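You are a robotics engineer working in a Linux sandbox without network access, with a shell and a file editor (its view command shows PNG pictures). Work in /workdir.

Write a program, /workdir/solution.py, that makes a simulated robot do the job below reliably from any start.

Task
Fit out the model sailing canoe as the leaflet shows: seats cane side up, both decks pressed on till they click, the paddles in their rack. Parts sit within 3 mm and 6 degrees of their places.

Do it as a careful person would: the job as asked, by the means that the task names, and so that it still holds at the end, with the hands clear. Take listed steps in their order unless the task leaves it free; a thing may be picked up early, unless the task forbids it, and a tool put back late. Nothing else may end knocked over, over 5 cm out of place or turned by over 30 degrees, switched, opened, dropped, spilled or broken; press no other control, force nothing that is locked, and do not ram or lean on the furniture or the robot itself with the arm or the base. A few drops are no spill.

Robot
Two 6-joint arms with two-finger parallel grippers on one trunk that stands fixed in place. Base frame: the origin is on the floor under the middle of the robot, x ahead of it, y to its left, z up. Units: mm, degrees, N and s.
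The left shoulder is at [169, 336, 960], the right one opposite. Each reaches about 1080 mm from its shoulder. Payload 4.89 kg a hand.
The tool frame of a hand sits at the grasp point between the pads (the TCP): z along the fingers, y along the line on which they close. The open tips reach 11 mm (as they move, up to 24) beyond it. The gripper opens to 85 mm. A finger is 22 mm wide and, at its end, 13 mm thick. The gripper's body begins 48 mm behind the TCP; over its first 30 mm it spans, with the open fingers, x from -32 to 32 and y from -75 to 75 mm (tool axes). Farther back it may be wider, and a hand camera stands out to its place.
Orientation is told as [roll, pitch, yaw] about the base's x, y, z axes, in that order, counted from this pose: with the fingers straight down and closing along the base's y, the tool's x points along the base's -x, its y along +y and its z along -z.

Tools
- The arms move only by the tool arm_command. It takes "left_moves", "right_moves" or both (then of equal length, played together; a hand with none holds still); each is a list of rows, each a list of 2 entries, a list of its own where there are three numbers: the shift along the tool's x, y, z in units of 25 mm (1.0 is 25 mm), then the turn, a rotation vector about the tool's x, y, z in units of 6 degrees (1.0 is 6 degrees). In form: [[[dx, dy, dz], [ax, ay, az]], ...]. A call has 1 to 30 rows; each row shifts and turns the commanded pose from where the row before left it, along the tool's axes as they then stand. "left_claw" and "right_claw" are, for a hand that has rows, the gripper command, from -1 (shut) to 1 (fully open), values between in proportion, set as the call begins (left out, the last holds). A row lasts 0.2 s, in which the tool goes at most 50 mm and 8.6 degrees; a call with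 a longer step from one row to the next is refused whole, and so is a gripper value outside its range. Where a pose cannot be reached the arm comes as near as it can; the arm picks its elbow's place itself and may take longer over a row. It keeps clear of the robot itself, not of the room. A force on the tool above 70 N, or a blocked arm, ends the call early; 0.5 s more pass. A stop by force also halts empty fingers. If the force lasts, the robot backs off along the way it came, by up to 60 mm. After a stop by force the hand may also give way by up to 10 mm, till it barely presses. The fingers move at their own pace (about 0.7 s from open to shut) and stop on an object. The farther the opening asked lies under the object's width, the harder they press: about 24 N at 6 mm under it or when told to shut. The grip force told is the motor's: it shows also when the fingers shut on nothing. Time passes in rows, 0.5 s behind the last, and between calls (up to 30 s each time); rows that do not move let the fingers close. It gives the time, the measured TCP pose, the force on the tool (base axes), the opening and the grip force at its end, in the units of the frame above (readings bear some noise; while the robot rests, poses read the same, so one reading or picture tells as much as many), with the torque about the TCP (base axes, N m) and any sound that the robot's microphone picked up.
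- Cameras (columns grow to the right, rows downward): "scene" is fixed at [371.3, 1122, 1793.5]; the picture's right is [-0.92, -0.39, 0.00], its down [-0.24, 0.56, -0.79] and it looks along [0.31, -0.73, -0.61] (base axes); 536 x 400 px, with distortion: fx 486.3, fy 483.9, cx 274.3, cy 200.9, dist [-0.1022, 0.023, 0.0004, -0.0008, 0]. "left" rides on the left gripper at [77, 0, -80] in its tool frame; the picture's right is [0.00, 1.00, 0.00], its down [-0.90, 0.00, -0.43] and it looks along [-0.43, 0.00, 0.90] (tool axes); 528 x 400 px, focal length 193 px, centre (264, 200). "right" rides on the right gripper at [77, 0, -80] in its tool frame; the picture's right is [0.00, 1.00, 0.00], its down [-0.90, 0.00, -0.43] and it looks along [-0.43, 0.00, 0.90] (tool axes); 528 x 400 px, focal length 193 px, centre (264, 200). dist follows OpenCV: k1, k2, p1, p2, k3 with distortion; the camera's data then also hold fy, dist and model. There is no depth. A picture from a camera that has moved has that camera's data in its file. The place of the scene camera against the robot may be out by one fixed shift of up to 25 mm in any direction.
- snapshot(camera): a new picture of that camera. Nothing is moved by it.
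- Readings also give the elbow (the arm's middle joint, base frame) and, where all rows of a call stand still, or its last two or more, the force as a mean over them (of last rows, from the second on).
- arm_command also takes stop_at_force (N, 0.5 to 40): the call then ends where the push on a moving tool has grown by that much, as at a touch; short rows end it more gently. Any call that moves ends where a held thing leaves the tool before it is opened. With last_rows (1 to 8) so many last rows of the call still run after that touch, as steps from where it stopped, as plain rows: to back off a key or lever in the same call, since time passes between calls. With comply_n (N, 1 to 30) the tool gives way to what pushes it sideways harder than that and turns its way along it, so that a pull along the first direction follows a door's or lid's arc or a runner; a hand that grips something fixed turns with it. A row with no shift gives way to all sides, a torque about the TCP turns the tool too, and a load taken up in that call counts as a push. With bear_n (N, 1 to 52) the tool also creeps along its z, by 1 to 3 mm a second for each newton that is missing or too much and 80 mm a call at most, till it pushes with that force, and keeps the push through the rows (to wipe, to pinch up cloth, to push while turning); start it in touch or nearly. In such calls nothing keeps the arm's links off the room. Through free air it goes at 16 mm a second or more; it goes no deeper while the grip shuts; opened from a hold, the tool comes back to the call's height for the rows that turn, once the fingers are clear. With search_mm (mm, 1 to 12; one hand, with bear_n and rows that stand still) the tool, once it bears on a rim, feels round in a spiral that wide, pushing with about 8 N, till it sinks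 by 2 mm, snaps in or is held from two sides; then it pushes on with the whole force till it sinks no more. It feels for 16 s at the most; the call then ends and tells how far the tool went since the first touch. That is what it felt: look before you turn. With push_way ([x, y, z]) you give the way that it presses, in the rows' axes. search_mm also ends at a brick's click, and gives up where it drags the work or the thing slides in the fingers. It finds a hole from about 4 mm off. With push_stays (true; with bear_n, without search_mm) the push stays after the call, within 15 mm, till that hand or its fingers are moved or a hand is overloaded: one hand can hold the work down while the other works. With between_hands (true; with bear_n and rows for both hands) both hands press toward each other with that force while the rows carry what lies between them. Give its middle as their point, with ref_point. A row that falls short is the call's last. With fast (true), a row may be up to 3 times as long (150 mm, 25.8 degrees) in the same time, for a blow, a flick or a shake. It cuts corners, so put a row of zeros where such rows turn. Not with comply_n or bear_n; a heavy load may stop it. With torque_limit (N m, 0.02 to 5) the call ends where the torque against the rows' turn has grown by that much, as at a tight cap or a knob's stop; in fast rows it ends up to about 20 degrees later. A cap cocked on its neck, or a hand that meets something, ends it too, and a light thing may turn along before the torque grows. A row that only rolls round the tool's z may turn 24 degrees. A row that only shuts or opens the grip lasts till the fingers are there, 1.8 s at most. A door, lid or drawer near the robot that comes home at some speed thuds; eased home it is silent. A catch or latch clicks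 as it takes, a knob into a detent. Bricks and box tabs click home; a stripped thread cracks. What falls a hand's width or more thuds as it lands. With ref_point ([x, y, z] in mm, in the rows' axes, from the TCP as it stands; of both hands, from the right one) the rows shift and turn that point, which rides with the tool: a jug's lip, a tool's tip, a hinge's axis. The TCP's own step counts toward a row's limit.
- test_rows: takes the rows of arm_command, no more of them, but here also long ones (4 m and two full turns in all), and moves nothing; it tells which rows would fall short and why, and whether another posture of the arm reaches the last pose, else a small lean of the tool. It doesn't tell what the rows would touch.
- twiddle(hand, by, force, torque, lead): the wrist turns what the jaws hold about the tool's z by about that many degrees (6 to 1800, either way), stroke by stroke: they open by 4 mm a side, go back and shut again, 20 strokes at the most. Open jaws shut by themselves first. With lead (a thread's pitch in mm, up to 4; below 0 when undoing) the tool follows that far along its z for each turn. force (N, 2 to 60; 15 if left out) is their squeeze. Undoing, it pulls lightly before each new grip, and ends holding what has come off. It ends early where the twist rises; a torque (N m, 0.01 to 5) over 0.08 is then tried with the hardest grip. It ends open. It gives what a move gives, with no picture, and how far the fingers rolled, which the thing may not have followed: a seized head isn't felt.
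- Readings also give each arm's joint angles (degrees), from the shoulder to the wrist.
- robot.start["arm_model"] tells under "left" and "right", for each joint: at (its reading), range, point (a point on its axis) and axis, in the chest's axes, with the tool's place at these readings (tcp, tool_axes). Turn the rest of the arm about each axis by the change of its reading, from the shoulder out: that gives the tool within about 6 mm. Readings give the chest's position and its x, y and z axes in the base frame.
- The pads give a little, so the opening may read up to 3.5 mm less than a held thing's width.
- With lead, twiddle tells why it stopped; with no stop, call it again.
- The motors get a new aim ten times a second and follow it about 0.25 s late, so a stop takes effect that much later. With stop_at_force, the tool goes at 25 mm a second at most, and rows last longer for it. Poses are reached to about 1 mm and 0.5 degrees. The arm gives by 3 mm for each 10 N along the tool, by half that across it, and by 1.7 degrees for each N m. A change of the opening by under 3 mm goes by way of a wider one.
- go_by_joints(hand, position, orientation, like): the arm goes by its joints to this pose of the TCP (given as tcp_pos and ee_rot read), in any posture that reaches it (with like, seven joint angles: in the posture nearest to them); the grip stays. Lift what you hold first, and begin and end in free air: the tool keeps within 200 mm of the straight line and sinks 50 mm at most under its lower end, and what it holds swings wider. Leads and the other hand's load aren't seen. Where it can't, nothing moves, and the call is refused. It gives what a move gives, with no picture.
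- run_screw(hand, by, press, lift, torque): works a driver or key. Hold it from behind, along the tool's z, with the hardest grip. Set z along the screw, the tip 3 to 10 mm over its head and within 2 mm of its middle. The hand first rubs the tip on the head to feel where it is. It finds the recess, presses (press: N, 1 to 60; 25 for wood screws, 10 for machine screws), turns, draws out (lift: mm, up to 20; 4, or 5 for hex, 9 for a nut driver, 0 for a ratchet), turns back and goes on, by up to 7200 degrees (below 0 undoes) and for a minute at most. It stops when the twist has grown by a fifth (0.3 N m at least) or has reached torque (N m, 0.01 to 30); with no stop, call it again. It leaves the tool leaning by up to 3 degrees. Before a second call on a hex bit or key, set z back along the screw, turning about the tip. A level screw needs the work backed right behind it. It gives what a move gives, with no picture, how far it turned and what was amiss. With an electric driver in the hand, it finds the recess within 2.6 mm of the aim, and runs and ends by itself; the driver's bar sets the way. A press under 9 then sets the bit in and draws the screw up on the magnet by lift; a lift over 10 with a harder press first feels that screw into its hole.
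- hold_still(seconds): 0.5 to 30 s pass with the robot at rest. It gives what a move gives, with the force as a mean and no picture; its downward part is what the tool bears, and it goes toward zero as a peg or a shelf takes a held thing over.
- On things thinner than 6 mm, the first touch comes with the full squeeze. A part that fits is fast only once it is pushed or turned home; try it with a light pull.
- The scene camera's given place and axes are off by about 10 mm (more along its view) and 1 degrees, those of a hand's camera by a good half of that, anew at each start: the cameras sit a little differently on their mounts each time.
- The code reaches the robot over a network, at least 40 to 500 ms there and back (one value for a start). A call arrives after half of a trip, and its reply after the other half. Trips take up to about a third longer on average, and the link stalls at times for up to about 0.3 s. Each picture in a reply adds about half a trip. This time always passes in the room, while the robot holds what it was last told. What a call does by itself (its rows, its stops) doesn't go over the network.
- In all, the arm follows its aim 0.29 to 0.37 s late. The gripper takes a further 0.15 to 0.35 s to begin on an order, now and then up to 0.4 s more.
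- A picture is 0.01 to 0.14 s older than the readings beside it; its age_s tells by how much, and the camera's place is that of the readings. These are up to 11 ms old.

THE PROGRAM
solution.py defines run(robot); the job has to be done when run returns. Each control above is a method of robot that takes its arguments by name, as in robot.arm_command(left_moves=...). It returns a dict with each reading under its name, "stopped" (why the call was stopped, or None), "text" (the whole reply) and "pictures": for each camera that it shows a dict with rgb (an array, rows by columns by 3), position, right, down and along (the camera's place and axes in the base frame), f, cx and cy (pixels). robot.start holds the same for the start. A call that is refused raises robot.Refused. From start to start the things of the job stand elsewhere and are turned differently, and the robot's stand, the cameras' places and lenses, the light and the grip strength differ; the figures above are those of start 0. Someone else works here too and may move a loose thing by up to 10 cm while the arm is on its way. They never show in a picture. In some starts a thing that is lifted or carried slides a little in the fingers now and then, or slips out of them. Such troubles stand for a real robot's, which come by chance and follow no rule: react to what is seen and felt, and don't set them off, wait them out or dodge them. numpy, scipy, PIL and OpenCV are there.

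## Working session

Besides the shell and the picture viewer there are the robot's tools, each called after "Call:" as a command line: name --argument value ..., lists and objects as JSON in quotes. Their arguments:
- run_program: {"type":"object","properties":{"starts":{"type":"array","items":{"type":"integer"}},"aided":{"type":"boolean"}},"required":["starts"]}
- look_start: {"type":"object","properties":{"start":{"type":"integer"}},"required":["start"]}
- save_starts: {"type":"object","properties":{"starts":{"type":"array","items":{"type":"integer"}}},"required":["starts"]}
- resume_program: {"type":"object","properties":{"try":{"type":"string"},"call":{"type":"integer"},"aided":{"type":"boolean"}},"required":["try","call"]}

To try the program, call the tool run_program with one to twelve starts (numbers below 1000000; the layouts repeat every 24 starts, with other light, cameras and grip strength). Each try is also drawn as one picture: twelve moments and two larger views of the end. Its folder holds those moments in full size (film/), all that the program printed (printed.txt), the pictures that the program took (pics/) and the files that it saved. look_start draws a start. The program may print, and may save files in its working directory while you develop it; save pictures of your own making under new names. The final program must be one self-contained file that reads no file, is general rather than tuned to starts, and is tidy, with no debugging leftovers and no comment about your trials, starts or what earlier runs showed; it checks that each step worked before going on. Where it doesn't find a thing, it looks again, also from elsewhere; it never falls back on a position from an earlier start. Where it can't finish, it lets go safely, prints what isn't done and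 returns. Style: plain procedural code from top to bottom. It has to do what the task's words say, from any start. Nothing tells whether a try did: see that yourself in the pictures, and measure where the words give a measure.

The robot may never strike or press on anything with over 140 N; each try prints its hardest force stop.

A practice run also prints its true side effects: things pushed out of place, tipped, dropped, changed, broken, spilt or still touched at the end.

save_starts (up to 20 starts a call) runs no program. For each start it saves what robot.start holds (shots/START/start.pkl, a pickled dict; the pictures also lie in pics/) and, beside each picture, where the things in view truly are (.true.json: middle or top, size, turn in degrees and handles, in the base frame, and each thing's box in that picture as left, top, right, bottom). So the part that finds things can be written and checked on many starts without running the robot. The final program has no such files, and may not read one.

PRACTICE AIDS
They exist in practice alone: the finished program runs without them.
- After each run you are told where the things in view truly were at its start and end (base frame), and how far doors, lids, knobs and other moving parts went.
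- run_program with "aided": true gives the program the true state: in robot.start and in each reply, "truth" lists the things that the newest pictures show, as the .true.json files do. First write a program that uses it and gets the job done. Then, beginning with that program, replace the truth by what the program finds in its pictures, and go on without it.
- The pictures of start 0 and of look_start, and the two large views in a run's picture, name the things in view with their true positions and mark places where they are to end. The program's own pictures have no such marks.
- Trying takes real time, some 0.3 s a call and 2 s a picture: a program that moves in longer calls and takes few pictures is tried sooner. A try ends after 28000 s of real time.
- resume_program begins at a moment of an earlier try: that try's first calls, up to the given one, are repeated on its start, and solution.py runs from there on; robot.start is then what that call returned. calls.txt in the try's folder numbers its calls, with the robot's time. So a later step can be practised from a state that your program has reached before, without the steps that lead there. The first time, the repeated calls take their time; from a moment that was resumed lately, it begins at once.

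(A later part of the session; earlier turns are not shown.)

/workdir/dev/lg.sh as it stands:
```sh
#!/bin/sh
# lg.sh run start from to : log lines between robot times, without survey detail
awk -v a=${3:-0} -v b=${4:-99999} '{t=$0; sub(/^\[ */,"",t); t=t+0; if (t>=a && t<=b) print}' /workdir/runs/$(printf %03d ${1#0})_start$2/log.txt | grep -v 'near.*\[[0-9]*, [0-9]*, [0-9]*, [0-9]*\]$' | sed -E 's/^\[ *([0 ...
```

```bash
cd /workdir; for s in 7 11; do echo "=== $s"; W=200 dev/lg.sh 23 $s | grep -v ' near ' | head -70; done
```

```text
=== 7
82 p16] hull True (([697.9, -39.7, 740.8]), (-0.08)) [([-3.3, 6.1, -0.3, 0.1, 0.2, 0.5]), ([-1.9, 1.7, 3. , 0.3, 0.5, 0.3])]
82 p16] survey: missing []
134 p19] plan floor board ('right', 'cost 2.0 w 26 open 38', ([896.3, -61.3, 768.8, 10.3, -6.3, 59. ]), 'to', ([697.9, -41.8, 808.4, 12. , -0. , 89.9]), 'tip 0')
151 p22] grip share 0.94/463 change [ 0.6 0.2 -0.6 -0. -0.1 0. ] met 0.79
151 p22] take floor board gap 26.2
155 p22] ** HARNESS drops floor board at [793.1 -50.3 858.8] hull [697.9 -39.7]
162 p22] ** travel failed right [698.1 -40. 841.3] [792.2 -51.8 907.6]
162 p22] ** insert failed
164 p22] ** DROPPED floor board [791.1 -50.2 977.4]
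198 p30] hull True (([697.9, -39.7, 740.8]), (-0.08)) [([-3.3, 6.1, -0.3, 0.1, 0.2, 0.5]), ([-1.9, 1.7, 3. , 0.3, 0.5, 0.3])]
235 p33] ** fallen floor board found (([813.6, -53.5, 745.2]), [0.0, -0.0, 1.0]) truth [([814.0, -54.0, 744.0], 87.0, 0)]
235 p33] survey: missing []
271 p36] ** located floor board True (([813.5, -53.7, 744.9]), [-0.0, 0.0, 1.0]) truth [([814.0, -54.0, 744.0], 87.0, 0)]
271 p36] plan floor board None
271 p36] plan floor board None
338 p44] hull True (([697.9, -39.7, 740.8]), (-0.08)) [([-3.3, 6.1, -0.3, 0.1, 0.2, 0.5]), ([-1.9, 1.7, 3. , 0.3, 0.5, 0.3])]
377 p47] ** fallen floor board found (([813.7, -53.5, 745. ]), [0.0, 0.0, 1.0]) truth [([814.0, -54.0, 744.0], 87.0, 0)]
377 p47] survey: missing []
413 p50] ** located floor board True (([813.4, -53.6, 745.1]), [0.0, 0.0, 1.0]) truth [([814.0, -54.0, 744.0], 87.0, 0)]
413 p50] plan floor board None
413 p50] plan floor board None
480 p58] hull True (([697.9, -39.7, 740.8]), (-0.08)) [([-3.3, 6.1, -0.3, 0.1, 0.2, 0.5]), ([-1.9, 1.7, 3. , 0.3, 0.5, 0.3])]
519 p61] ** fallen floor board found (([813.7, -53.6, 744.8]), [-0.0, 0.0, 1.0]) truth [([814.0, -54.0, 744.0], 87.0, 0)]
519 p61] survey: missing []
555 p64] ** located floor board True (([813.5, -53.7, 745.1]), [-0.0, 0.01, 1.0]) truth [([814.0, -54.0, 744.0], 87.0, 0)]
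555 p64] plan floor board None
555 p64] plan floor board None
622 p72] hull True (([697.9, -39.7, 740.8]), (-0.08)) [([-3.3, 6.1, -0.3, 0.1, 0.2, 0.5]), ([-1.9, 1.7, 3. , 0.3, 0.5, 0.3])]
661 p75] ** fallen floor board found (([813.7, -53.5, 745. ]), [-0.0, 0.0, 1.0]) truth [([814.0, -54.0, 744.0], 87.0, 0)]
661 p75] survey: missing []
696 p78] ** located floor board True (([813.4, -53.6, 745.3]), [-0.0, -0.0, 1.0]) truth [([814.0, -54.0, 744.0], 87.0, 0)]
696 p78] plan floor board None
696 p78] plan floor board None
762 p86] hull True (([697.9, -39.7, 740.8]), (-0.08)) [([-3.3, 6.1, -0.3, 0.1, 0.2, 0.5]), ([-1.9, 1.7, 3. , 0.3, 0.5, 0.3])]
800 p89] ** fallen floor board found (([813.7, -53.5, 745.1]), [-0.0, 0.0, 1.0]) truth [([814.0, -54.0, 744.0], 87.0, 0)]
800 p89] survey: missing []
834 p92] ** located floor board True (([813.5, -53.6, 745.2]), [0.0, 0.0, 1.0]) truth [([814.0, -54.0, 744.0], 87.0, 0)]
834 p92] plan floor board None
834 p92] plan floor board None
902 p100] hull True (([697.9, -39.7, 740.8]), (-0.08)) [([-3.3, 6.1, -0.3, 0.1, 0.2, 0.5]), ([-1.9, 1.7, 3. , 0.3, 0.5, 0.3])]
937 p103] ** fallen floor board found (([813.6, -53.5, 745. ]), [0.0, 0.0, 1.0]) truth [([814.0, -54.0, 744.0], 87.0, 0)]
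937 p103] survey: missing []
967 p106] ** located floor board True (([813.5, -53.6, 745.1]), [-0.0, -0.01, 1.0]) truth [([814.0, -54.0, 744.0], 87.0, 0)]
967 p106] plan floor board None
967 p106] plan floor board None
1034 p114] hull True (([697.9, -39.7, 740.8]), (-0.08)) [([-3.3, 6.1, -0.3, 0.1, 0.2, 0.5]), ([-1.9, 1.7, 3. , 0.3, 0.5, 0.3])]
1072 p117] ** fallen floor board found (([813.6, -53.5, 744.9]), [0.0, -0.0, 1.0]) truth [([814.0, -54.0, 744.0], 87.0, 0)]
1072 p117] survey: missing []
1107 p120] ** located floor board True (([813.5, -53.5, 745. ]), [0.0, -0.0, 1.0]) truth [([814.0, -54.0, 744.0], 87.0, 0)]
1107 p120] plan floor board None
1107 p120] plan floor board None
1175 p128] hull True (([697.9, -39.7, 740.8]), (-0.08)) [([-3.3, 6.1, -0.3, 0.1, 0.2, 0.5]), ([-1.9, 1.7, 3. , 0.3, 0.5, 0.3])]
1214 p131] ** fallen floor board found (([813.7, -53.5, 745.1]), [0.0, 0.0, 1.0]) truth [([814.0, -54.0, 744.0], 87.0, 0)]
1214 p131] survey: missing []
1246 p134] ** located floor board True (([813.4, -53.5, 744.8]), [0.0, -0.0, 1.0]) truth [([814.0, -54.0, 744.0], 87.0, 0)]
1246 p134] plan floor board None
1246 p134] plan floor board None
1312 p142] hull True (([697.9, -39.7, 740.8]), (-0.08)) [([-3.3, 6.1, -0.3, 0.1, 0.2, 0.5]), ([-1.9, 1.7, 3. , 0.3, 0.5, 0.3])]
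1342 p145] ** fallen floor board found (([813.7, -53.5, 745. ]), [-0.0, -0.0, 1.0]) truth [([814.0, -54.0, 744.0], 87.0, 0)]
1342 p145] survey: missing []
1371 p148] ** located floor board True (([813.5, -53.6, 745. ]), [0.0, 0.0, 1.0]) truth [([814.0, -54.0, 744.0], 87.0, 0)]
1371 p148] plan floor board None
1371 p148] plan floor board None
1438 p156] hull True (([697.9, -39.7, 740.8]), (-0.08)) [([-3.3, 6.1, -0.3, 0.1, 0.2, 0.5]), ([-1.9, 1.7, 3. , 0.3, 0.5, 0.3])]
1477 p159] ** fallen floor board found (([813.7, -53.5, 745.1]), [0.0, -0.0, -1.0]) truth [([814.0, -54.0, 744.0], 87.0, 0)]
1477 p159] survey: missing []
1513 p162] ** located floor board True (([813.5, -53.6, 744.6]), [-0.0, 0.01, 1.0]) truth [([814.0, -54.0, 744.0], 87.0, 0)]
1513 p162] plan floor board None
1513 p162] plan floor board None
1580 p170] hull True (([697.9, -39.7, 740.8]), (-0.08)) [([-3.3, 6.1, -0.3, 0.1, 0.2, 0.5]), ([-1.9, 1.7, 3. , 0.3, 0.5, 0.3])]
=== 11
86 p16] hull True (([698.1, 9.9, 740.5]), (0.06)) [([-10.5, 0.5, 3.3, 0.1, 0.1, 0.2]), ([ 1.1, 1. , -8.5, 0.4, 0.1, -0.3])]
86 p16] survey: missing []
131 p19] plan floor board ('left', 'cost 2.5 w 26 open 38', ([891. , 33.7, 768.7, -11.9, -0. , 89.3]), 'to', ([698.1, 12. , 808.1, -12. , -0. , 90.1]), 'tip 0')
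147 p22] grip share 0.96/481 change [-0.4 0.2 -0.3 -0. 0. -0.2] met 0.81
147 p22] take floor board gap 26.0
152 p22] ** HARNESS drops floor board at [705.2 14.3 856. ] hull [698.1 9.9]
159 p22] ** travel failed left [698.3 11.3 840.5] [705.7 16.6 904.7]
159 p22] ** insert failed
161 p22] ** DROPPED floor board [706. 15.5 975. ]
193 p30] hull True (([698.1, 9.9, 740.5]), (0.06)) [([-10.5, 0.5, 3.3, 0.1, 0.1, 0.2]), ([ 1.1, 1. , -8.5, 0.4, 0.1, -0.3])]
232 p33] ** fallen floor board found (([706.8, 14.1, 790.7]), [-0.0, -0.61, 0.79]) truth [([707.0, 14.0, 791.0], -90.0, 36)]
232 p33] survey: missing []
260 p36] ** located floor board True (([707.3, 14.3, 790.4]), [-0.0, -0.59, 0.8]) truth [([707.0, 14.0, 791.0], -90.0, 36)]
260 p36] plan floor board None
260 p36] plan floor board None
326 p44] hull True (([698.1, 9.9, 740.5]), (0.06)) [([-10.5, 0.5, 3.3, 0.1, 0.1, 0.2]), ([ 1.1, 1. , -8.5, 0.4, 0.1, -0.3])]
359 p47] ** fallen floor board found (([707. , 14.1, 790.8]), [0.0, -0.59, 0.81]) truth [([707.0, 14.0, 791.0], -90.0, 36)]
359 p47] survey: missing []
387 p50] ** located floor board True (([707. , 14.2, 790.7]), [-0.0, -0.6, 0.8]) truth [([707.0, 14.0, 791.0], -90.0, 36)]
387 p50] plan floor board None
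387 p50] plan floor board None
453 p58] hull True (([698.1, 9.9, 740.5]), (0.06)) [([-10.5, 0.5, 3.3, 0.1, 0.1, 0.2]), ([ 1.1, 1. , -8.5, 0.4, 0.1, -0.3])]
493 p61] ** fallen floor board found (([706.8, 14. , 791.1]), [0.0, -0.61, 0.8]) truth [([707.0, 14.0, 791.0], -90.0, 36)]
493 p61] survey: missing []
520 p64] ** located floor board True (([707. , 14.3, 790.9]), [0.0, -0.59, 0.8]) truth [([707.0, 14.0, 791.0], -90.0, 36)]
520 p64] plan floor board None
520 p64] plan floor board None
586 p72] hull True (([698.1, 9.9, 740.5]), (0.06)) [([-10.5, 0.5, 3.3, 0.1, 0.1, 0.2]), ([ 1.1, 1. , -8.5, 0.4, 0.1, -0.3])]
624 p75] ** fallen floor board found (([706.9, 14.1, 791. ]), [-0.0, -0.6, 0.8]) truth [([707.0, 14.0, 791.0], -90.0, 36)]
624 p75] survey: missing []
650 p78] ** located floor board True (([707. , 14.3, 790.7]), [-0.0, -0.59, 0.81]) truth [([707.0, 14.0, 791.0], -90.0, 36)]
650 p78] plan floor board None
650 p78] plan floor board None
716 p86] hull True (([698.1, 9.9, 740.5]), (0.06)) [([-10.5, 0.5, 3.3, 0.1, 0.1, 0.2]), ([ 1.1, 1. , -8.5, 0.4, 0.1, -0.3])]
756 p89] ** fallen floor board found (([706.9, 14. , 790.8]), [0.0, -0.6, 0.8]) truth [([707.0, 14.0, 791.0], -90.0, 36)]
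756 p89] survey: missing []
783 p92] ** located floor board True (([707.2, 14.3, 790.6]), [0.0, -0.59, 0.81]) truth [([707.0, 14.0, 791.0], -90.0, 36)]
783 p92] plan floor board None
783 p92] plan floor board None
849 p100] hull True (([698.1, 9.9, 740.5]), (0.06)) [([-10.5, 0.5, 3.3, 0.1, 0.1, 0.2]), ([ 1.1, 1. , -8.5, 0.4, 0.1, -0.3])]
889 p103] ** fallen floor board found (([706.8, 14. , 791.3]), [-0.0, 0.6, 0.8]) truth [([707.0, 14.0, 791.0], -90.0, 36)]
889 p103] survey: missing []
916 p106] ** located floor board True (([706.9, 14.3, 790.9]), [0.0, 0.59, 0.81]) truth [([707.0, 14.0, 791.0], -90.0, 36)]
916 p106] plan floor board None
916 p106] plan floor board None
981 p114] hull True (([698.1, 9.9, 740.5]), (0.06)) [([-10.5, 0.5, 3.3, 0.1, 0.1, 0.2]), ([ 1.1, 1. , -8.5, 0.4, 0.1, -0.3])]
1011 p117] ** fallen floor board found (([707. , 13.9, 791.1]), [0.0, -0.61, -0.79]) truth [([707.0, 14.0, 791.0], -90.0, 36)]
1011 p117] survey: missing []
1034 p120] ** located floor board True (([707. , 14.5, 790.6]), [-0.0, 0.6, 0.8]) truth [([707.0, 14.0, 791.0], -90.0, 36)]
1034 p120] plan floor board None
1034 p120] plan floor board None
1100 p128] hull True (([698.1, 9.9, 740.5]), (0.06)) [([-10.5, 0.5, 3.3, 0.1, 0.1, 0.2]), ([ 1.1, 1. , -8.5, 0.4, 0.1, -0.3])]
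1141 p131] ** fallen floor board found (([706.9, 14.1, 790.8]), [-0.0, 0.61, 0.79]) truth [([707.0, 14.0, 791.0], -90.0, 36)]
1141 p131] survey: missing []
1168 p134] ** located floor board True (([707. , 14.2, 790.7]), [-0.0, 0.59, 0.81]) truth [([707.0, 14.0, 791.0], -90.0, 36)]
1168 p134] plan floor board None
1168 p134] plan floor board None
1234 p142] hull True (([698.1, 9.9, 740.5]), (0.06)) [([-10.5, 0.5, 3.3, 0.1, 0.1, 0.2]), ([ 1.1, 1. , -8.5, 0.4, 0.1, -0.3])]
1264 p145] ** fallen floor board found (([706.8, 13.9, 790.8]), [-0.0, -0.6, -0.8]) truth [([707.0, 14.0, 791.0], -90.0, 36)]
1264 p145] survey: missing []
1285 p148] ** located floor board True (([707.1, 14.5, 790.2]), [0.0, 0.59, 0.81]) truth [([707.0, 14.0, 791.0], -90.0, 36)]
1285 p148] plan floor board None
1285 p148] plan floor board None
1350 p156] hull True (([698.1, 9.9, 740.5]), (0.06)) [([-10.5, 0.5, 3.3, 0.1, 0.1, 0.2]), ([ 1.1, 1. , -8.5, 0.4, 0.1, -0.3])]
1397 p159] ** fallen floor board found (([707.5, 13.9, 795.7]), [-0.01, -0.33, 0.94]) truth [([707.0, 14.0, 791.0], -90.0, 36)]
1397 p159] survey: missing []
1426 p162] ** located floor board True (([707.3, 14.3, 790.1]), [0.0, -0.59, 0.81]) truth [([707.0, 14.0, 791.0], -90.0, 36)]
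1426 p162] plan floor board None
1426 p162] plan floor board None
1493 p170] hull True (([698.1, 9.9, 740.5]), (0.06)) [([-10.5, 0.5, 3.3, 0.1, 0.1, 0.2]), ([ 1.1, 1. , -8.5, 0.4, 0.1, -0.3])]
```

```bash
cd /workdir && for s in 2 16 20 21; do echo "=== $s"; W=190 dev/lg.sh 23 $s | grep -E '\*\*|plan|=====|END|set down' | grep -v 'travel failed\|insert failed\|\*\* DROPPED' | awk '{k=$3 $4 $5 $6; if (seen[k]++ < 4) print}' | head -75; done
```

```text
=== 2
60 p11] ** no route right [ 682.1 -251.1 890. ] [ 682.2 -271.6 904.5]
69 p11] ** no route right [ 682.1 -251.1 890. ] [ 681.5 -270.5 927.9]
176 p21] plan mast thwart ('right', 'cost 0.5 w 20 open 32', ([ 882.5, -117.1, 774.3, 0.2, -0.2, 64.1]), 'to', ([ 698.2, -258.4, 834.8, -0. , 0. , 0.1]), 'tip 0')
176 p21] plan mast thwart ('right', 'cost 1.8 w 20 open 32', ([ 872.2, -138.4, 775.9, 11. , -5.4, 64.1]), 'to', ([ 846.3, -160. , 767.6, -10.4, -6. , -60. ]), 'tip 0')
220 p24] set down [ 858.1 -180.4 744.5]
233 p27] plan floor board ('right', 'cost 2.2 w 26 open 38', ([ 917. , -146.5, 768.8, -10. , -6.8, -55.9]), 'to', ([ 698.1, -142.5, 808.1, 12. , 0. , 90.1]), 'tip 0')
262 p30] ** HARNESS drops floor board at [ 823.4 -142.6 863.3] hull [ 698.1 -140.4]
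349 p41] ** fallen floor board found (([ 823. , -143.5, 758.8]), [-0.15, -0.05, 0.99]) truth [([823.0, -143.0, 758.0], -10.0, 9)]
387 p44] ** located floor board True (([ 823.2, -143.1, 758.6]), [-0.15, -0.03, 0.99]) truth [([823.0, -143.0, 758.0], -10.0, 9)]
387 p44] plan floor board ('right', 'cost 2.0 w 26 open 38', ([ 824.8, -142.8, 782.2, -2.1, -3. , -9.7]), 'to', ([ 698.1, -142.5, 808.1, 12. , 0. , 90.1]), 'tip 0')
408 p47] ** no route right [ 698.2 -143.3 838.9] [ 824.6 -142. 814.3]
473 p52] ===== floor board
498 p55] plan short seat ('left', 'cost 0.5 w 26 open 38', ([917.5, 275.3, 767.5, -9.2, -7.7, -49.9]), 'to', ([695.8, -28.4, 836.3, 0. , -12. , 0.1]), 'tip 0')
519 p58] ** HARNESS drops short seat at [852.7 192.3 862.6] hull [ 698.1 -140.4]
611 p69] ** fallen short seat found (([897.3, 219.7, 755.7]), [0.32, -0.15, 0.94]) truth [([898.0, 220.0, 755.0], -60.0, 20)]
639 p72] ** located short seat True (([897. , 220. , 756.1]), [0.32, -0.14, 0.94]) truth [([898.0, 220.0, 755.0], -60.0, 20)]
639 p72] plan short seat ('left', 'cost 1.7 w 26 open 38', ([892.8, 213.2, 783. , 9.5, -0.6, 30.2]), 'to', ([682.4, -28.4, 836.9, 0. , -24. , 0.1]), 'tip 0')
689 p80] ===== short seat
703 p83] plan yoke ('left', 'cost 0.0 w 14 open 26', ([870.7, 59.7, 780.4, 1.3, -11.7, 6. ]), 'to', ([ 695.9, -140.4, 834. , 0. , -12. , 0.1]), 'tip 0')
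727 p86] ** HARNESS drops yoke at [785.1 -40.1 849.1] hull [ 698.1 -140.4]
809 p97] ** fallen yoke found (([805.8, -37.1, 768.4]), [0.61, -0.07, 0.79]) truth [([806.0, -37.0, 768.0], -90.0, 37)]
840 p100] ** side yoke [0.61, -0.09, 0.79] [np.float32(1.0), 0]
840 p100] ** located yoke True (([805.7, -36.8, 769. ]), [0.61, -0.09, 0.79]) truth [([806.0, -37.0, 768.0], -90.0, 37)]
840 p100] plan yoke ('right', 'cost 0.8 w 14 open 26', ([814.8, -39.2, 788.4, 6.1, 13.3, -3.3]), 'to', ([ 693.6, -140.4, 834.6, 0. , -24. , 0.1]), 'tip 0')
909 p108] ===== yoke
931 p111] plan long seat ('right', 'cost 0.0 w 26 open 38', ([876.8, 1.5, 780.8, 1.2, -12.1, 6. ]), 'to', ([ 696.1, -198.4, 833.5, 0. , -12. , 0.1]), 'tip 0')
959 p114] ** HARNESS drops long seat at [880.4 -1.2 848.4] hull [ 698.1 -140.4]
1047 p125] ** fallen long seat found (([880.3, -1.4, 760.8]), [-0.0, -0.0, 1.0]) truth [([880.0, -1.0, 760.0], -84.0, 0)]
1078 p128] ** located long seat True (([879.8, -0.8, 761.2]), [0.0, 0.0, 1.0]) truth [([880.0, -1.0, 760.0], -84.0, 0)]
1078 p128] plan long seat ('right', 'cost 0.0 w 26 open 38', ([877.7, -1.1, 781.2, 1.4, -11.9, 5.8]), 'to', ([ 696.1, -198.4, 833.5, 0. , -12. , 0.1]), 'tip 0')
1144 p136] ===== long seat
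1160 p139] plan mast thwart ('right', 'cost 0.5 w 20 open 32', ([ 857.2, -180.6, 765.8, 0. , 0.1, -59.6]), 'to', ([ 698.2, -258.4, 834.8, -0. , 0. , 0.1]), 'tip 0')
1180 p142] ** HARNESS drops mast thwart at [ 857.9 -178.2 848.5] hull [ 698.1 -140.4]
1262 p153] ** fallen mast thwart found (([ 857.1, -176.6, 744.3]), [0.0, 0.01, -1.0]) truth [([857.0, -176.0, 744.0], -150.0, 0)]
1298 p156] ** located mast thwart True (([ 856.9, -176.8, 744.5]), [-0.0, 0.01, 1.0]) truth [([857.0, -176.0, 744.0], -150.0, 0)]
1298 p156] plan mast thwart ('right', 'cost 0.5 w 20 open 32', ([ 856.8, -176.9, 765.8, 0.3, -0.3, -59.4]), 'to', ([ 698.2, -258.4, 834.8, -0. , 0. , 0.1]), 'tip 0')
1353 p164] ===== mast thwart
1367 p166] plan bow deck ('right', 'cost 1.9 w 16 open 28', ([1039.3, -548.8, 777.1, 3.2, -23.7, 7.4]), 'to', ([ 700.5, -313.5, 851.1, -20.8, 12. , -119.9]), 'tip 0')
1392 p169] ** HARNESS drops bow deck at [ 700.6 -324.6 870.6] hull [ 698.1 -140.4]
1472 p180] ** fallen bow deck found (([ 703.7, -311.4, 831.1]), [0.05, -0.11, 0.99]) truth [([703.0, -311.0, 830.0], -95.0, 7)]
1502 p183] ** located bow deck True (([ 703.4, -311.7, 831.5]), [0.05, -0.12, 0.99]) truth [([703.0, -311.0, 830.0], -95.0, 7)]
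1502 p183] plan bow deck ('right', 'cost 0.1 w 16 open 28', ([ 706.3, -308.9, 853.3, -2.1, 7.2, -94.3]), 'to', ([ 698.3, -317.4, 848.7, -0. , 0. , -89.9]), 'tip 0')
1553 p190] ===== bow deck
1569 p192] plan stern deck ('left', 'cost 0.1 w 16 open 28', ([739.5, 183.7, 774.5, -0.2, 0.4, 43.4]), 'to', ([697.8, 36.6, 848.6, -0. , 0. , -89.9]), 'tip 0')
1633 p199] ===== stern deck
1655 p201] plan aft paddle ('right', 'cost 0.0 w 8 open 20', ([ 854.1, -447.2, 886.8, -2.4, -0.3, 1. ]), 'to', ([779.9, -28.3, 902.2, -0. , 0. , 90.1]), 'tip 0')
1726 p209] ===== aft paddle
1744 p211] plan fore paddle ('right', 'cost 2.0 w 18 open 30', ([ 852.9, -405.8, 886.9, -2.4, 0.1, -87.4]), 'to', ([780. , -92.3, 902.1, -0. , 0. , 0.1]), 'tip 0')
1820 p219] plan fore paddle ('right', 'cost 0.0 w 8 open 20', ([787.5, -92.4, 901.6, 0. , 3.2, 89.3]), 'to', ([780. , -92.3, 902.2, -0. , 0. , 90.1]), 'tip 0')
1847 p219] ** stood upright fore paddle
1863 p221] ===== fore paddle
1876 p223] plan mast ('right', 'cost 0.0 w 8 open 20', ([ 850.4, -354.7, 940.6, -3.4, -0.2, 2.4]), 'to', ([ 698.2, -258.4, 975.8, -0. , 0. , 0.1]), 'tip 0')
1941 p231] ===== mast
1957 p233] plan pennant ('right', 'cost 0.5 w 6 open 18', ([ 855.5, -500.8, 831.9, 2.3, -0.9, -13.5]), 'to', ([697.8, 36.6, 910.2, -0. , 0. , 165.1]), 'tip 0')
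2032 p241] ===== pennant
2062 p243] END {'parts rest': [([868.0, 105.0, 748.0], -84.0, 0)], 'carrying yoke': [([698.0, -140.0, 813.0], -90.0, 0)], 'stern deck': [([698.0, 39.0, 826.0], -92.0, 0)], 'short seat': [([6
=== 16
131 p19] plan floor board ('left', 'cost 5.1 w 26 open 38', ([928.5, -26.7, 768.9, -23.7, -4.9, -78.6]), 'to', ([698. , -23. , 808.9, -24. , -0. , -90. ]), 'tip 0')
181 p27] ===== floor board
201 p30] plan short seat ('left', 'cost 0.2 w 26 open 38', ([787.7, 384.5, 765.3, -0. , 0.2, 3.4]), 'to', ([697.9, 71.7, 834.7, -0. , 0. , 0. ]), 'tip 0')
250 p38] ===== short seat
264 p41] plan yoke ('left', 'cost 0.0 w 14 open 26', ([906.6, 172.5, 780.4, 0.3, -11.9, 0.8]), 'to', ([695.8, -40.3, 834.1, 0. , -12. , 0. ]), 'tip 0')
306 p49] ===== yoke
320 p52] plan long seat ('left', 'cost -0.0 w 26 open 38', ([907.4, 114.7, 780.8, 0.2, -11.6, 0.5]), 'to', ([696. , -98.3, 833.7, 0. , -12. , 0. ]), 'tip 0')
369 p60] ===== long seat
396 p63] plan mast thwart ('left', 'cost 0.8 w 20 open 32', ([887.6, 16.2, 767.5, -10.8, -4.8, -66.4]), 'to', ([ 695.9, -158.3, 836.7, 0. , -12. , 0. ]), 'tip 0')
426 p66] ** HARNESS drops mast thwart at [ 712.9 -143.5 848.2] hull [698. -40.3]
496 p77] ** fallen mast thwart NOT FOUND False truth [([711.0, -138.0, 805.0], -124.0, 132)]
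574 p88] ** fallen mast thwart found (([ 713.8, -182. , 769.8]), [-0.94, 0.17, -0.28]) truth [([711.0, -138.0, 805.0], -124.0, 132)]
609 p91] ** side mast thwart [0.53, 0.45, 0.72] [0, 0]
609 p91] ** located mast thwart True (([ 686.5, -164.4, 755.8]), [0.53, 0.45, 0.72]) truth [([711.0, -138.0, 805.0], -124.0, 132)]
609 p91] plan mast thwart None
609 p91] plan mast thwart None
705 p102] ** fallen mast thwart NOT FOUND False truth [([711.0, -138.0, 805.0], -124.0, 132)]
780 p113] ** fallen mast thwart found (([ 708.9, -175.7, 792.9]), [-0.91, 0.2, -0.35]) truth [([711.0, -138.0, 805.0], -124.0, 132)]
1167 p166] ** located mast thwart False (([ 715.3, -167.4, 800.6]), [0.85, 0.43, -0.31]) truth [([711.0, -138.0, 805.0], -124.0, 132)]
1167 p166] ** FAILED mast thwart
1182 p166] END {'mast': [([944.0, -218.0, 838.0], -94.0, 4)], 'paddle': [([938.0, -316.0, 811.0], -4.0, 2), ([935.0, -357.0, 811.0], -4.0, 2)], 'floor board': [([698.0, -40.0, 784.0], 90.0, 
=== 20
138 p19] plan floor board ('right', 'cost 2.0 w 26 open 38', ([ 893.1, -102.4, 768.9, -3.2, -11.6, -14.7]), 'to', ([697.6, -42.3, 808.3, 12. , 0. , 90. ]), 'tip 0')
185 p27] ===== floor board
212 p30] plan short seat ('left', 'cost 0.2 w 26 open 38', ([853.4, 92.2, 765.8, -0.1, -0.2, 53.5]), 'to', ([697.6, 71.8, 834.7, -0. , -0. , 0. ]), 'tip 0')
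232 p33] ** HARNESS drops short seat at [852.2 92.2 844. ] hull [697.6 -40.2]
314 p44] ** fallen short seat found (([850.1, 88.3, 744.9]), [0.0, 0.0, 1.0]) truth [([851.0, 88.0, 744.0], 137.0, 0)]
353 p47] ** located short seat True (([850.5, 88.6, 744.5]), [-0.01, -0.0, 1.0]) truth [([851.0, 88.0, 744.0], 137.0, 0)]
353 p47] plan short seat ('left', 'cost 0.2 w 26 open 38', ([850.4, 88.4, 765.6, 0.3, -0.2, 47.6]), 'to', ([697.6, 71.8, 834.7, -0. , -0. , 0. ]), 'tip 0')
404 p55] ===== short seat
417 p58] plan yoke ('left', 'cost -0.2 w 14 open 26', ([904.2, 218.3, 779.2, -0.4, 0.5, 1.7]), 'to', ([697.6, -40.2, 832.4, -0. , -0. , 0. ]), 'tip 0')
458 p66] ===== yoke
472 p69] plan long seat ('left', 'cost 0.0 w 26 open 38', ([903.7, 160.1, 781. , 0.6, -11.8, 1.4]), 'to', ([695.6, -98.2, 833.7, -0. , -12. , 0. ]), 'tip 0')
495 p72] ** HARNESS drops long seat at [698.3 -98. 841.6] hull [697.6 -40.2]
566 p83] ** fallen long seat found (([697.3, -98.9, 814.6]), [-0.01, 0.0, 1.0]) truth [([698.0, -98.0, 813.0], -90.0, 0)]
593 p86] ** located long seat True (([697.1, -99. , 814.1]), [0.0, 0.01, 1.0]) truth [([698.0, -98.0, 813.0], -90.0, 0)]
593 p86] plan long seat ('left', 'cost -0.2 w 26 open 38', ([697.1, -99.1, 832.4, 0.3, -0. , 0.1]), 'to', ([697.7, -98.2, 831.9, -0. , -0. , 0. ]), 'tip 0')
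643 p94] ===== long seat
661 p97] plan mast thwart None
661 p97] plan mast thwart ('right', 'cost 0.7 w 20 open 32', ([964.4, 51.7, 767.9, 12.3, -2. , 80.3]), 'to', ([ 695.6, -158.2, 836.7, -0. , -12. , 0. ]), 'tip 0')
661 p97] plan mast thwart ('left', 'cost 3.2 w 61 open 73', ([962.7, 54.1, 763.5, -3.6, -23.6, -9.8]), 'to', ([876.6, -38.4, 763.2, -20.8, -12. , -60. ]), 'tip 0')
689 p100] set down [877.6 -40.2 744.7]
710 p103] plan mast thwart ('right', 'cost 0.7 w 20 open 32', ([875.9, -41.5, 768. , 6.1, -10.2, 30. ]), 'to', ([ 695.6, -158.2, 836.7, -0. , -12. , 0. ]), 'tip 0')
729 p106] ** HARNESS drops mast thwart at [876.2 -40.3 822.1] hull [697.6 -40.2]
807 p117] ** fallen mast thwart found (([877.3, -43.9, 745. ]), [0.0, 0.0, -1.0]) truth [([878.0, -43.0, 744.0], -24.0, 0)]
852 p120] ** located mast thwart True (([877.6, -43.9, 744.6]), [-0.0, 0.01, 1.0]) truth [([878.0, -43.0, 744.0], -24.0, 0)]
852 p120] plan mast thwart ('right', 'cost 0.7 w 20 open 32', ([876.5, -45.8, 767.7, 11. , -5.3, 66.3]), 'to', ([ 695.6, -158.2, 836.7, -0. , -12. , 0. ]), 'tip 0')
891 p126] ** not home share 0.73/465
914 p131] ** not in place mast thwart [-0.2 -0.2 2.3 -0. 4.6 -0.5]
985 p142] ** not in place mast thwart [-0.2 -0.1 3.5 -0. 4.8 -0.4]
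985 p142] ** not in place mast thwart [-2.6 -0.1 3.6 -0.9 4.8 -0.3]
985 p142] plan mast thwart ('left', 'cost 0.6 w 20 open 32', ([ 694.7, -157.9, 837.7, -0.9, -7.2, -0.2]), 'to', ([ 695.6, -158.2, 833.9, -0. , -12. , 0. ]), 'tip 0')
1023 p148] ** not home share 0.83/500
1043 p151] ** not home share 0.84/476
1059 p154] ** not home share 0.83/495
1417 p208] set down [857.6 -40.2 744.7]
1482 p219] plan mast thwart ('right', 'cost 0.6 w 20 open 32', ([857.1, -42.2, 766.1, -0.1, 0.4, -90.6]), 'to', ([ 697.7, -158.2, 835. , -0. , -0. , 0. ]), 'tip 0')
1924 p285] set down [857.6 -40.2 744.7]
2031 p304] ===== mast thwart
2042 p306] plan bow deck ('right', 'cost 0.1 w 16 open 28', ([ 769.5, -341.3, 774.8, 0.1, -0.5, 51.8]), 'to', ([ 697.7, -217.2, 848.8, -0. , -0. , 90. ]), 'tip 0')
2082 p313] ===== bow deck
2098 p315] plan stern deck ('left', 'cost 1.0 w 16 open 28', ([1026. , 362.8, 777. , 2.2, -24.2, 6.4]), 'to', ([693.1, 136.8, 851.2, 0. , -24. , 0. ]), 'tip 0')
2115 p318] ** HARNESS drops stern deck at [998.3 336.6 882.8] hull [697.6 -40.2]
2194 p329] ** fallen stern deck found (([997.3, 336.4, 752.5]), [-0.0, 0.0, 1.0]) truth [([998.0, 336.0, 752.0], -83.0, 0)]
2225 p332] ** located stern deck True (([997.2, 336.6, 752.6]), [-0.0, 0.0, 1.0]) truth [([998.0, 336.0, 752.0], -83.0, 0)]
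2225 p332] plan stern deck ('left', 'cost 0.7 w 16 open 28', ([995.4, 334.4, 776.4, 1.3, -11.9, 7.1]), 'to', ([695.4, 136.8, 850.5, -0. , -12. , 0. ]), 'tip 0')
2265 p339] ===== stern deck
2287 p341] plan aft paddle ('right', 'cost 0.2 w 8 open 20', ([ 900.2, -410.1, 888.8, -0.6, -12.1, 8.7]), 'to', ([779.6, 69.7, 904.1, 12. , 0. , 90. ]), 'tip 0')
2357 p349] ===== aft paddle
2381 p351] plan fore paddle ('right', 'cost 2.2 w 18 open 30', ([ 896.1, -369.5, 888.5, 8.8, 1.6, 98.3]), 'to', ([777.5, 7.8, 904. , -0. , -12. , 0. ]), 'tip 0')
2406 p354] ** HARNESS drops fore paddle at [760. -72.7 959.7] hull [697.6 -40.2]
2476 p365] ** fallen fore paddle found (([823.3, -29.3, 755.7]), [0.12, 0.98, -0.14]) truth [([824.0, -29.0, 754.0], 132.0, 98), ([782.0, 72.0, 826.0], 90.0, 2)]
2522 p368] ** located fore paddle True (([823.1, -29.7, 755.6]), [0.16, 0.98, -0.14]) truth [([824.0, -29.0, 754.0], 132.0, 98), ([782.0, 72.0, 826.0], 90.0, 2)]
2522 p368] plan fore paddle None
2522 p368] plan fore paddle ('left', 'cost 6.4 w 6 open 18', ([842.3, -16.9, 776.6, -24.4, 37.8, 45.8]), 'to', ([755.3, 7.8, 846.3, 0. , -54. , 0. ]), 'tip 0')
2522 p368] plan fore paddle ('right', 'cost 1.9 w 18 open 30', ([868.1, 7.6, 771. , 17.3, -5.8, 40.8]), 'to', ([857.6, 15.4, 768.4, 24. , -0. , 90. ]), 'tip 90')
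2574 p371] set down [ 857.6 -105.7 744.7]
2587 p374] ** located fore paddle True (([857.6, -39.1, 743.2]), [-0.0, 1.0, 0.0]) truth [([858.0, -39.0, 743.0], -180.0, 89), ([782.0, 72.0, 826.0], 90.0, 2)]
2587 p374] plan fore paddle ('left', 'cost 6.4 w 6 open 18', ([857.7, -19.5, 767.6, -35.9, 0.2, 89.7]), 'to', ([755.3, 7.8, 846.3, 0. , -54. , 0. ]), 'tip 0')
2694 p382] plan fore paddle ('left', 'cost 0.0 w 8 open 20', ([784.4, 7.9, 902.1, -0. , 2.1, -88. ]), 'to', ([779.6, 7.8, 902.4, -0. , -0. , -90. ]), 'tip 0')
2724 p382] ** stood upright fore paddle
2739 p384] ===== fore paddle
2757 p386] plan mast ('right', 'cost 0.0 w 8 open 20', ([ 888.4, -318.6, 941.4, -3.3, -0.4, 10.2]), 'to', ([ 697.7, -158.2, 975.9, -0. , -0. , 0. ]), 'tip 0')
2784 p389] ** HARNESS drops mast at [ 699.5 -108.1 943.5] hull [697.6 -40.2]
2866 p400] ** fallen mast NOT FOUND False truth [([480.0, -174.0, 3.0], 122.0, 90)]
2921 p408] ** no route right [ 705.6 -112.2 1089.2] [ 729.8 -140.2 1030.4]
2921 p408] ** no route right [ 705.6 -112.2 1089.2] [ 729.8 -140.2 1030.4]
2921 p408] ** no route right [ 705.6 -112.2 1089.2] [ 729.8 -140.2 1030.4]
2921 p408] ** fallen mast NOT FOUND False truth [([480.0, -174.0, 3.0], 122.0, 90)]
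3021 p419] ** fallen mast NOT FOUND False truth [([480.0, -174.0, 3.0], 122.0, 90)]
3098 p430] ** fallen mast NOT FOUND False truth [([480.0, -174.0, 3.0], 122.0, 90)]
3151 p438] ** no route right [ 705.6 -112.2 1089.2] [ 729.6 -140. 1030.3]
3245 p449] ** located mast False False truth [([480.0, -174.0, 3.0], 122.0, 90)]
3245 p449] ** FAILED mast
3265 p449] END {'long seat': [([698.0, -98.0, 813.0], -90.0, 0)], 'mast': [([480.0, -174.0, 3.0], 122.0, 90)], 'bow deck': [([698.0, -219.0, 826.0], -89.0, 0)], 'floor board': [([698.0, -39.
=== 21
152 p19] plan floor board ('right', 'cost 13.3 w 26 open 32', ([ 933.8, -146.2, 770.4, -33.6, -13.1, 111.7]), 'to', ([697.8, 55.9, 810.3, -36. , -0. , 90. ]), 'tip 0')
212 p27] ===== floor board
237 p30] plan short seat ('left', 'cost 0.2 w 26 open 38', ([678.8, 324.8, 765.9, 0. , 0.3, -17.4]), 'to', ([697.8, 122. , 835.2, -0. , -0. , 0. ]), 'tip 0')
259 p33] ** HARNESS drops short seat at [678.5 322.6 852.5] hull [697.8 10. ]
340 p44] ** fallen short seat found (([669.1, 331.7, 744.6]), [0.0, 0.0, 1.0]) truth [([670.0, 332.0, 744.0], 113.0, 180)]
374 p47] ** side short seat [-0.0, -0.0, -1.0] [0, np.float32(-1.0)]
374 p47] ** located short seat True (([669.4, 331.7, 744.8]), [-0.0, -0.0, -1.0]) truth [([670.0, 332.0, 744.0], 113.0, 180)]
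374 p47] plan short seat None
374 p47] plan short seat ('right', 'cost 0.2 w 26 open 38', ([ 669.5, 331.6, 723.8, 94.5, 153. , -265.9]), 'to', ([697.8, 122. , 835.2, -0. , -0. , 0. ]), 'tip 0')
374 p47] plan short seat ('left', 'cost 8.5 w 26 open 38', ([639.2, 319.2, 767.4, 18.3, -44.5, 22.6]), 'to', ([857.8, -57.5, 794.9, -62. , 0. , 90. ]), 'tip 70')
404 p50] set down [857.8 -90. 772. ]
475 p61] ** fallen short seat found (([607.7, 228.8, 744.3]), [0.01, -0.0, 1.0]) truth [([608.0, 229.0, 744.0], 137.0, 180)]
506 p64] ** side short seat [0.0, -0.0, -1.0] [0, np.float32(-1.0)]
506 p64] ** located short seat True (([608., 229., 745.]), [0.0, -0.0, -1.0]) truth [([608.0, 229.0, 744.0], 137.0, 180)]
506 p64] plan short seat None
506 p64] plan short seat ('right', 'cost 0.2 w 26 open 38', ([608.1, 228.9, 724. , 124. , 130.4, 45.7]), 'to', ([697.8, 122. , 835.2, -0. , -0. , 0. ]), 'tip 0')
506 p64] plan short seat ('left', 'cost 8.5 w 26 open 38', ([585.9, 205. , 767.7, 35.2, -32.6, 47.2]), 'to', ([857.8, -57.5, 794.9, -62. , 0. , 90. ]), 'tip 70')
547 p67] set down [857.8 -90. 772. ]
578 p70] ** located short seat True (([857.9, -64.7, 744.7]), [-0.0, 0.0, 1.0]) truth [([858.0, -65.0, 744.0], 180.0, 0)]
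578 p70] plan short seat ('right', 'cost 0.2 w 26 open 38', ([857.9, -64.8, 765.8, 0.1, -0. , -90.1]), 'to', ([697.8, 122. , 835.2, -0. , -0. , 0. ]), 'tip 0')
629 p78] ===== short seat
656 p81] plan yoke ('left', 'cost -0.2 w 14 open 26', ([898.6, 253. , 779.7, 0.1, -0. , -13.5]), 'to', ([697.8, 10. , 832.9, -0. , -0. , 0. ]), 'tip 0')
677 p84] ** HARNESS drops yoke at [853.4 197.6 849.3] hull [697.8 10. ]
760 p95] ** fallen yoke found (([820.6, 201.9, 759.2]), [-0.31, 0.23, 0.92]) truth [([821.0, 202.0, 758.0], 114.0, 157)]
790 p98] ** located yoke True (([821. , 202. , 758.9]), [-0.3, 0.24, 0.93]) truth [([821.0, 202.0, 758.0], 114.0, 157)]
790 p98] plan yoke ('left', 'cost 0.0 w 14 open 26', ([815.2, 204.6, 778.4, -9.9, -11.1, 25.6]), 'to', ([700. , 10. , 834.6, -0. , 12. , 0. ]), 'tip 0')
844 p106] ===== yoke
858 p109] plan long seat ('left', 'cost -0.2 w 26 open 38', ([884.5, 196.7, 779.4, 0.3, 0.1, -13.4]), 'to', ([697.8, -48. , 832.4, -0. , -0. , 0. ]), 'tip 0')
881 p112] ** HARNESS drops long seat at [778.9 65.4 849.3] hull [697.8 10. ]
956 p123] ** fallen long seat found (([826. , 0.6, 755.4]), [-0.2, -0.13, 0.97]) truth [([826.0, 0.0, 754.0], -123.0, 15)]
991 p126] ** located long seat True (([826.2, 0.6, 755.1]), [-0.21, -0.12, 0.97]) truth [([826.0, 0.0, 754.0], -123.0, 15)]
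991 p126] plan long seat ('left', 'cost 0.1 w 26 open 38', ([829.3, 1.4, 774.9, -5.6, 3.9, -33.1]), 'to', ([695.7, -48. , 834.2, 0. , -12. , 0. ]), 'tip 0')
1040 p134] ===== long seat
1066 p137] plan mast thwart ('right', 'cost 1.0 w 20 open 32', ([903.7, -6.6, 768.2, 2.9, -11.8, 12. ]), 'to', ([ 695.7, -108. , 837.2, 0. , -12. , 0. ]), 'tip 0')
1090 p140] ** HARNESS drops mast thwart at [908. -6.4 841.9] hull [697.8 10. ]
1166 p151] ** fallen mast thwart found (([905.9, -6.7, 745.4]), [0.01, -0.01, -1.0]) truth [([906.0, -7.0, 744.0], -77.0, 0)]
1206 p154] ** located mast thwart True (([905.9, -6.8, 744.8]), [0.0, -0.0, 1.0]) truth [([906.0, -7.0, 744.0], -77.0, 0)]
1206 p154] plan mast thwart ('right', 'cost 1.0 w 20 open 32', ([903.9, -7.4, 767.9, 2.8, -11.6, 12.8]), 'to', ([ 695.7, -108. , 837.2, 0. , -12. , 0. ]), 'tip 0')
1257 p160] ** not home share 0.66/475
1282 p163] ** not home share 0.87/425
1297 p166] ** not home share 0.81/421
1323 p169] ** not home share 0.69/425 SLID [ 0. 0. -0.5 0. 0. -0. ]
1388 p180] ===== mast thwart
1397 p182] plan bow deck ('right', 'cost 0.1 w 16 open 28', ([ 700.8, -374.7, 775.3, -0.1, 0.2, -75.5]), 'to', ([ 697.8, -167. , 849.3, -0. , -0. , -90. ]), 'tip 0')
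1464 p189] ===== bow deck
1480 p191] plan stern deck ('left', 'cost 0.6 w 16 open 28', ([929.4, 74.4, 777. , -0.7, -12.2, -1.9]), 'to', ([695.6, 187. , 851.1, 0. , -12. , 0. ]), 'tip 0')
1498 p194] ** HARNESS drops stern deck at [930.1 77.2 855.6] hull [697.8 10. ]
1505 p194] ** no route left [929.9 74.5 974.5] [929.9 74.5 904.5]
1511 p194] ** no route left [929.9 74.5 974.5] [928.5 74.9 929.3]
1583 p205] ** fallen stern deck found (([928. , 76.8, 753.3]), [0.0, 0.0, 1.0]) truth [([928.0, 77.0, 752.0], -92.0, 0)]
1612 p208] ** located stern deck True (([928.1, 76.6, 753.2]), [-0.0, -0.0, 1.0]) truth [([928.0, 77.0, 752.0], -92.0, 0)]
1612 p208] plan stern deck ('left', 'cost 0.6 w 16 open 28', ([925.8, 74.7, 777. , -0.6, -12. , -2.2]), 'to', ([695.6, 187. , 851.1, 0. , -12. , 0. ]), 'tip 0')
1659 p215] ===== stern deck
1681 p217] plan aft paddle ('right', 'cost 0.6 w 8 open 20', ([ 845. , -348.4, 889. , -3.3, -11.6, -4.8]), 'to', ([779.8, 119.9, 904.6, 12. , -0. , 90. ]), 'tip 0')
1756 p225] ===== aft paddle
1780 p227] plan fore paddle ('right', 'cost 2.2 w 18 open 30', ([ 850.4, -308.1, 889.1, 8.9, -0.9, 85. ]), 'to', ([777.6, 58. , 904.5, 0. , -12. , 0. ]), 'tip 0')
1846 p235] plan fore paddle ('left', 'cost 0.0 w 8 open 20', ([787.4, 57.2, 901.9, 0.4, 3.3, -89.4]), 'to', ([779.8, 58. , 902.9, -0. , -0. , 90. ]), 'tip 0')
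1881 p235] ** stood upright fore paddle
1896 p237] ===== fore paddle
1913 p239] plan mast ('right', 'cost 0.0 w 8 open 20', ([ 854. , -256.3, 941.5, -3.6, 0.2, -4.3]), 'to', ([ 697.8, -108. , 976.4, -0. , -0. , 0. ]), 'tip 0')
1941 p242] ** HARNESS drops mast at [ 789.9 -142.9 938.1] hull [697.8 10. ]
2014 p253] ** fallen mast found (([ 716.9, -136.4, 775.1]), [-0.65, -0.56, -0.51]) truth [([792.0, -94.0, 774.0], -115.0, 59)]
2061 p256] ** located mast True (([ 707.4, -109.5, 779.3]), [-0.81, -0.3, -0.51]) truth [([792.0, -94.0, 774.0], -115.0, 59)]
2061 p256] plan mast None
2061 p256] plan mast ('right', 'cost 3.0 w 8 open 20', ([ 787.3, -176.8, 781.9, 85.4, -9.8, -222.7]), 'to', ([ 709.7, -128.7, 964.6, 57.1, 33. , -60. ]), 'tip 0')
2061 p256] plan mast ('right', 'cost 15.8 w 8 open 20', ([ 804.1, -165.8, 797.7, 32.6, 28.3, -39. ]), 'to', ([ 859.5, -95.9, 757.1, 59.5, 17.5, -157.1]), 'tip 90')
2100 p257] ** take failed mast gap 20.2
2171 p268] ** fallen mast found (([757. , -93.5, 765. ]), [-0.75, 0.43, -0.51]) truth [([792.0, -94.0, 774.0], -116.0, 59)]
2205 p271] ** located mast True (([ 718.2, -105.4, 771.7]), [-0.85, -0.14, -0.51]) truth [([792.0, -94.0, 774.0], -116.0, 59)]
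2205 p271] plan mast None
2205 p271] plan mast None
2205 p271] plan mast None
2205 p271] plan mast ('left', 'cost 3.0 w 8 open 20', ([ 790.5, -180.9, 772.7, 92.3, -20.4, -43.8]), 'to', ([697.8, -84.1, 964.6, -66. , -0. , -90. ]), 'tip 0')
2205 p271] plan mast ('right', 'cost 3.9 w 8 open 20', ([715.4, -93.1, 862.5, 3.9, 5.1, 142.3]), 'to', ([864.2, -65. , 884.3, 0.1, -64.4, -21.9]), 'tip 160')
2250 p272] ** take failed mast gap 20.0
```

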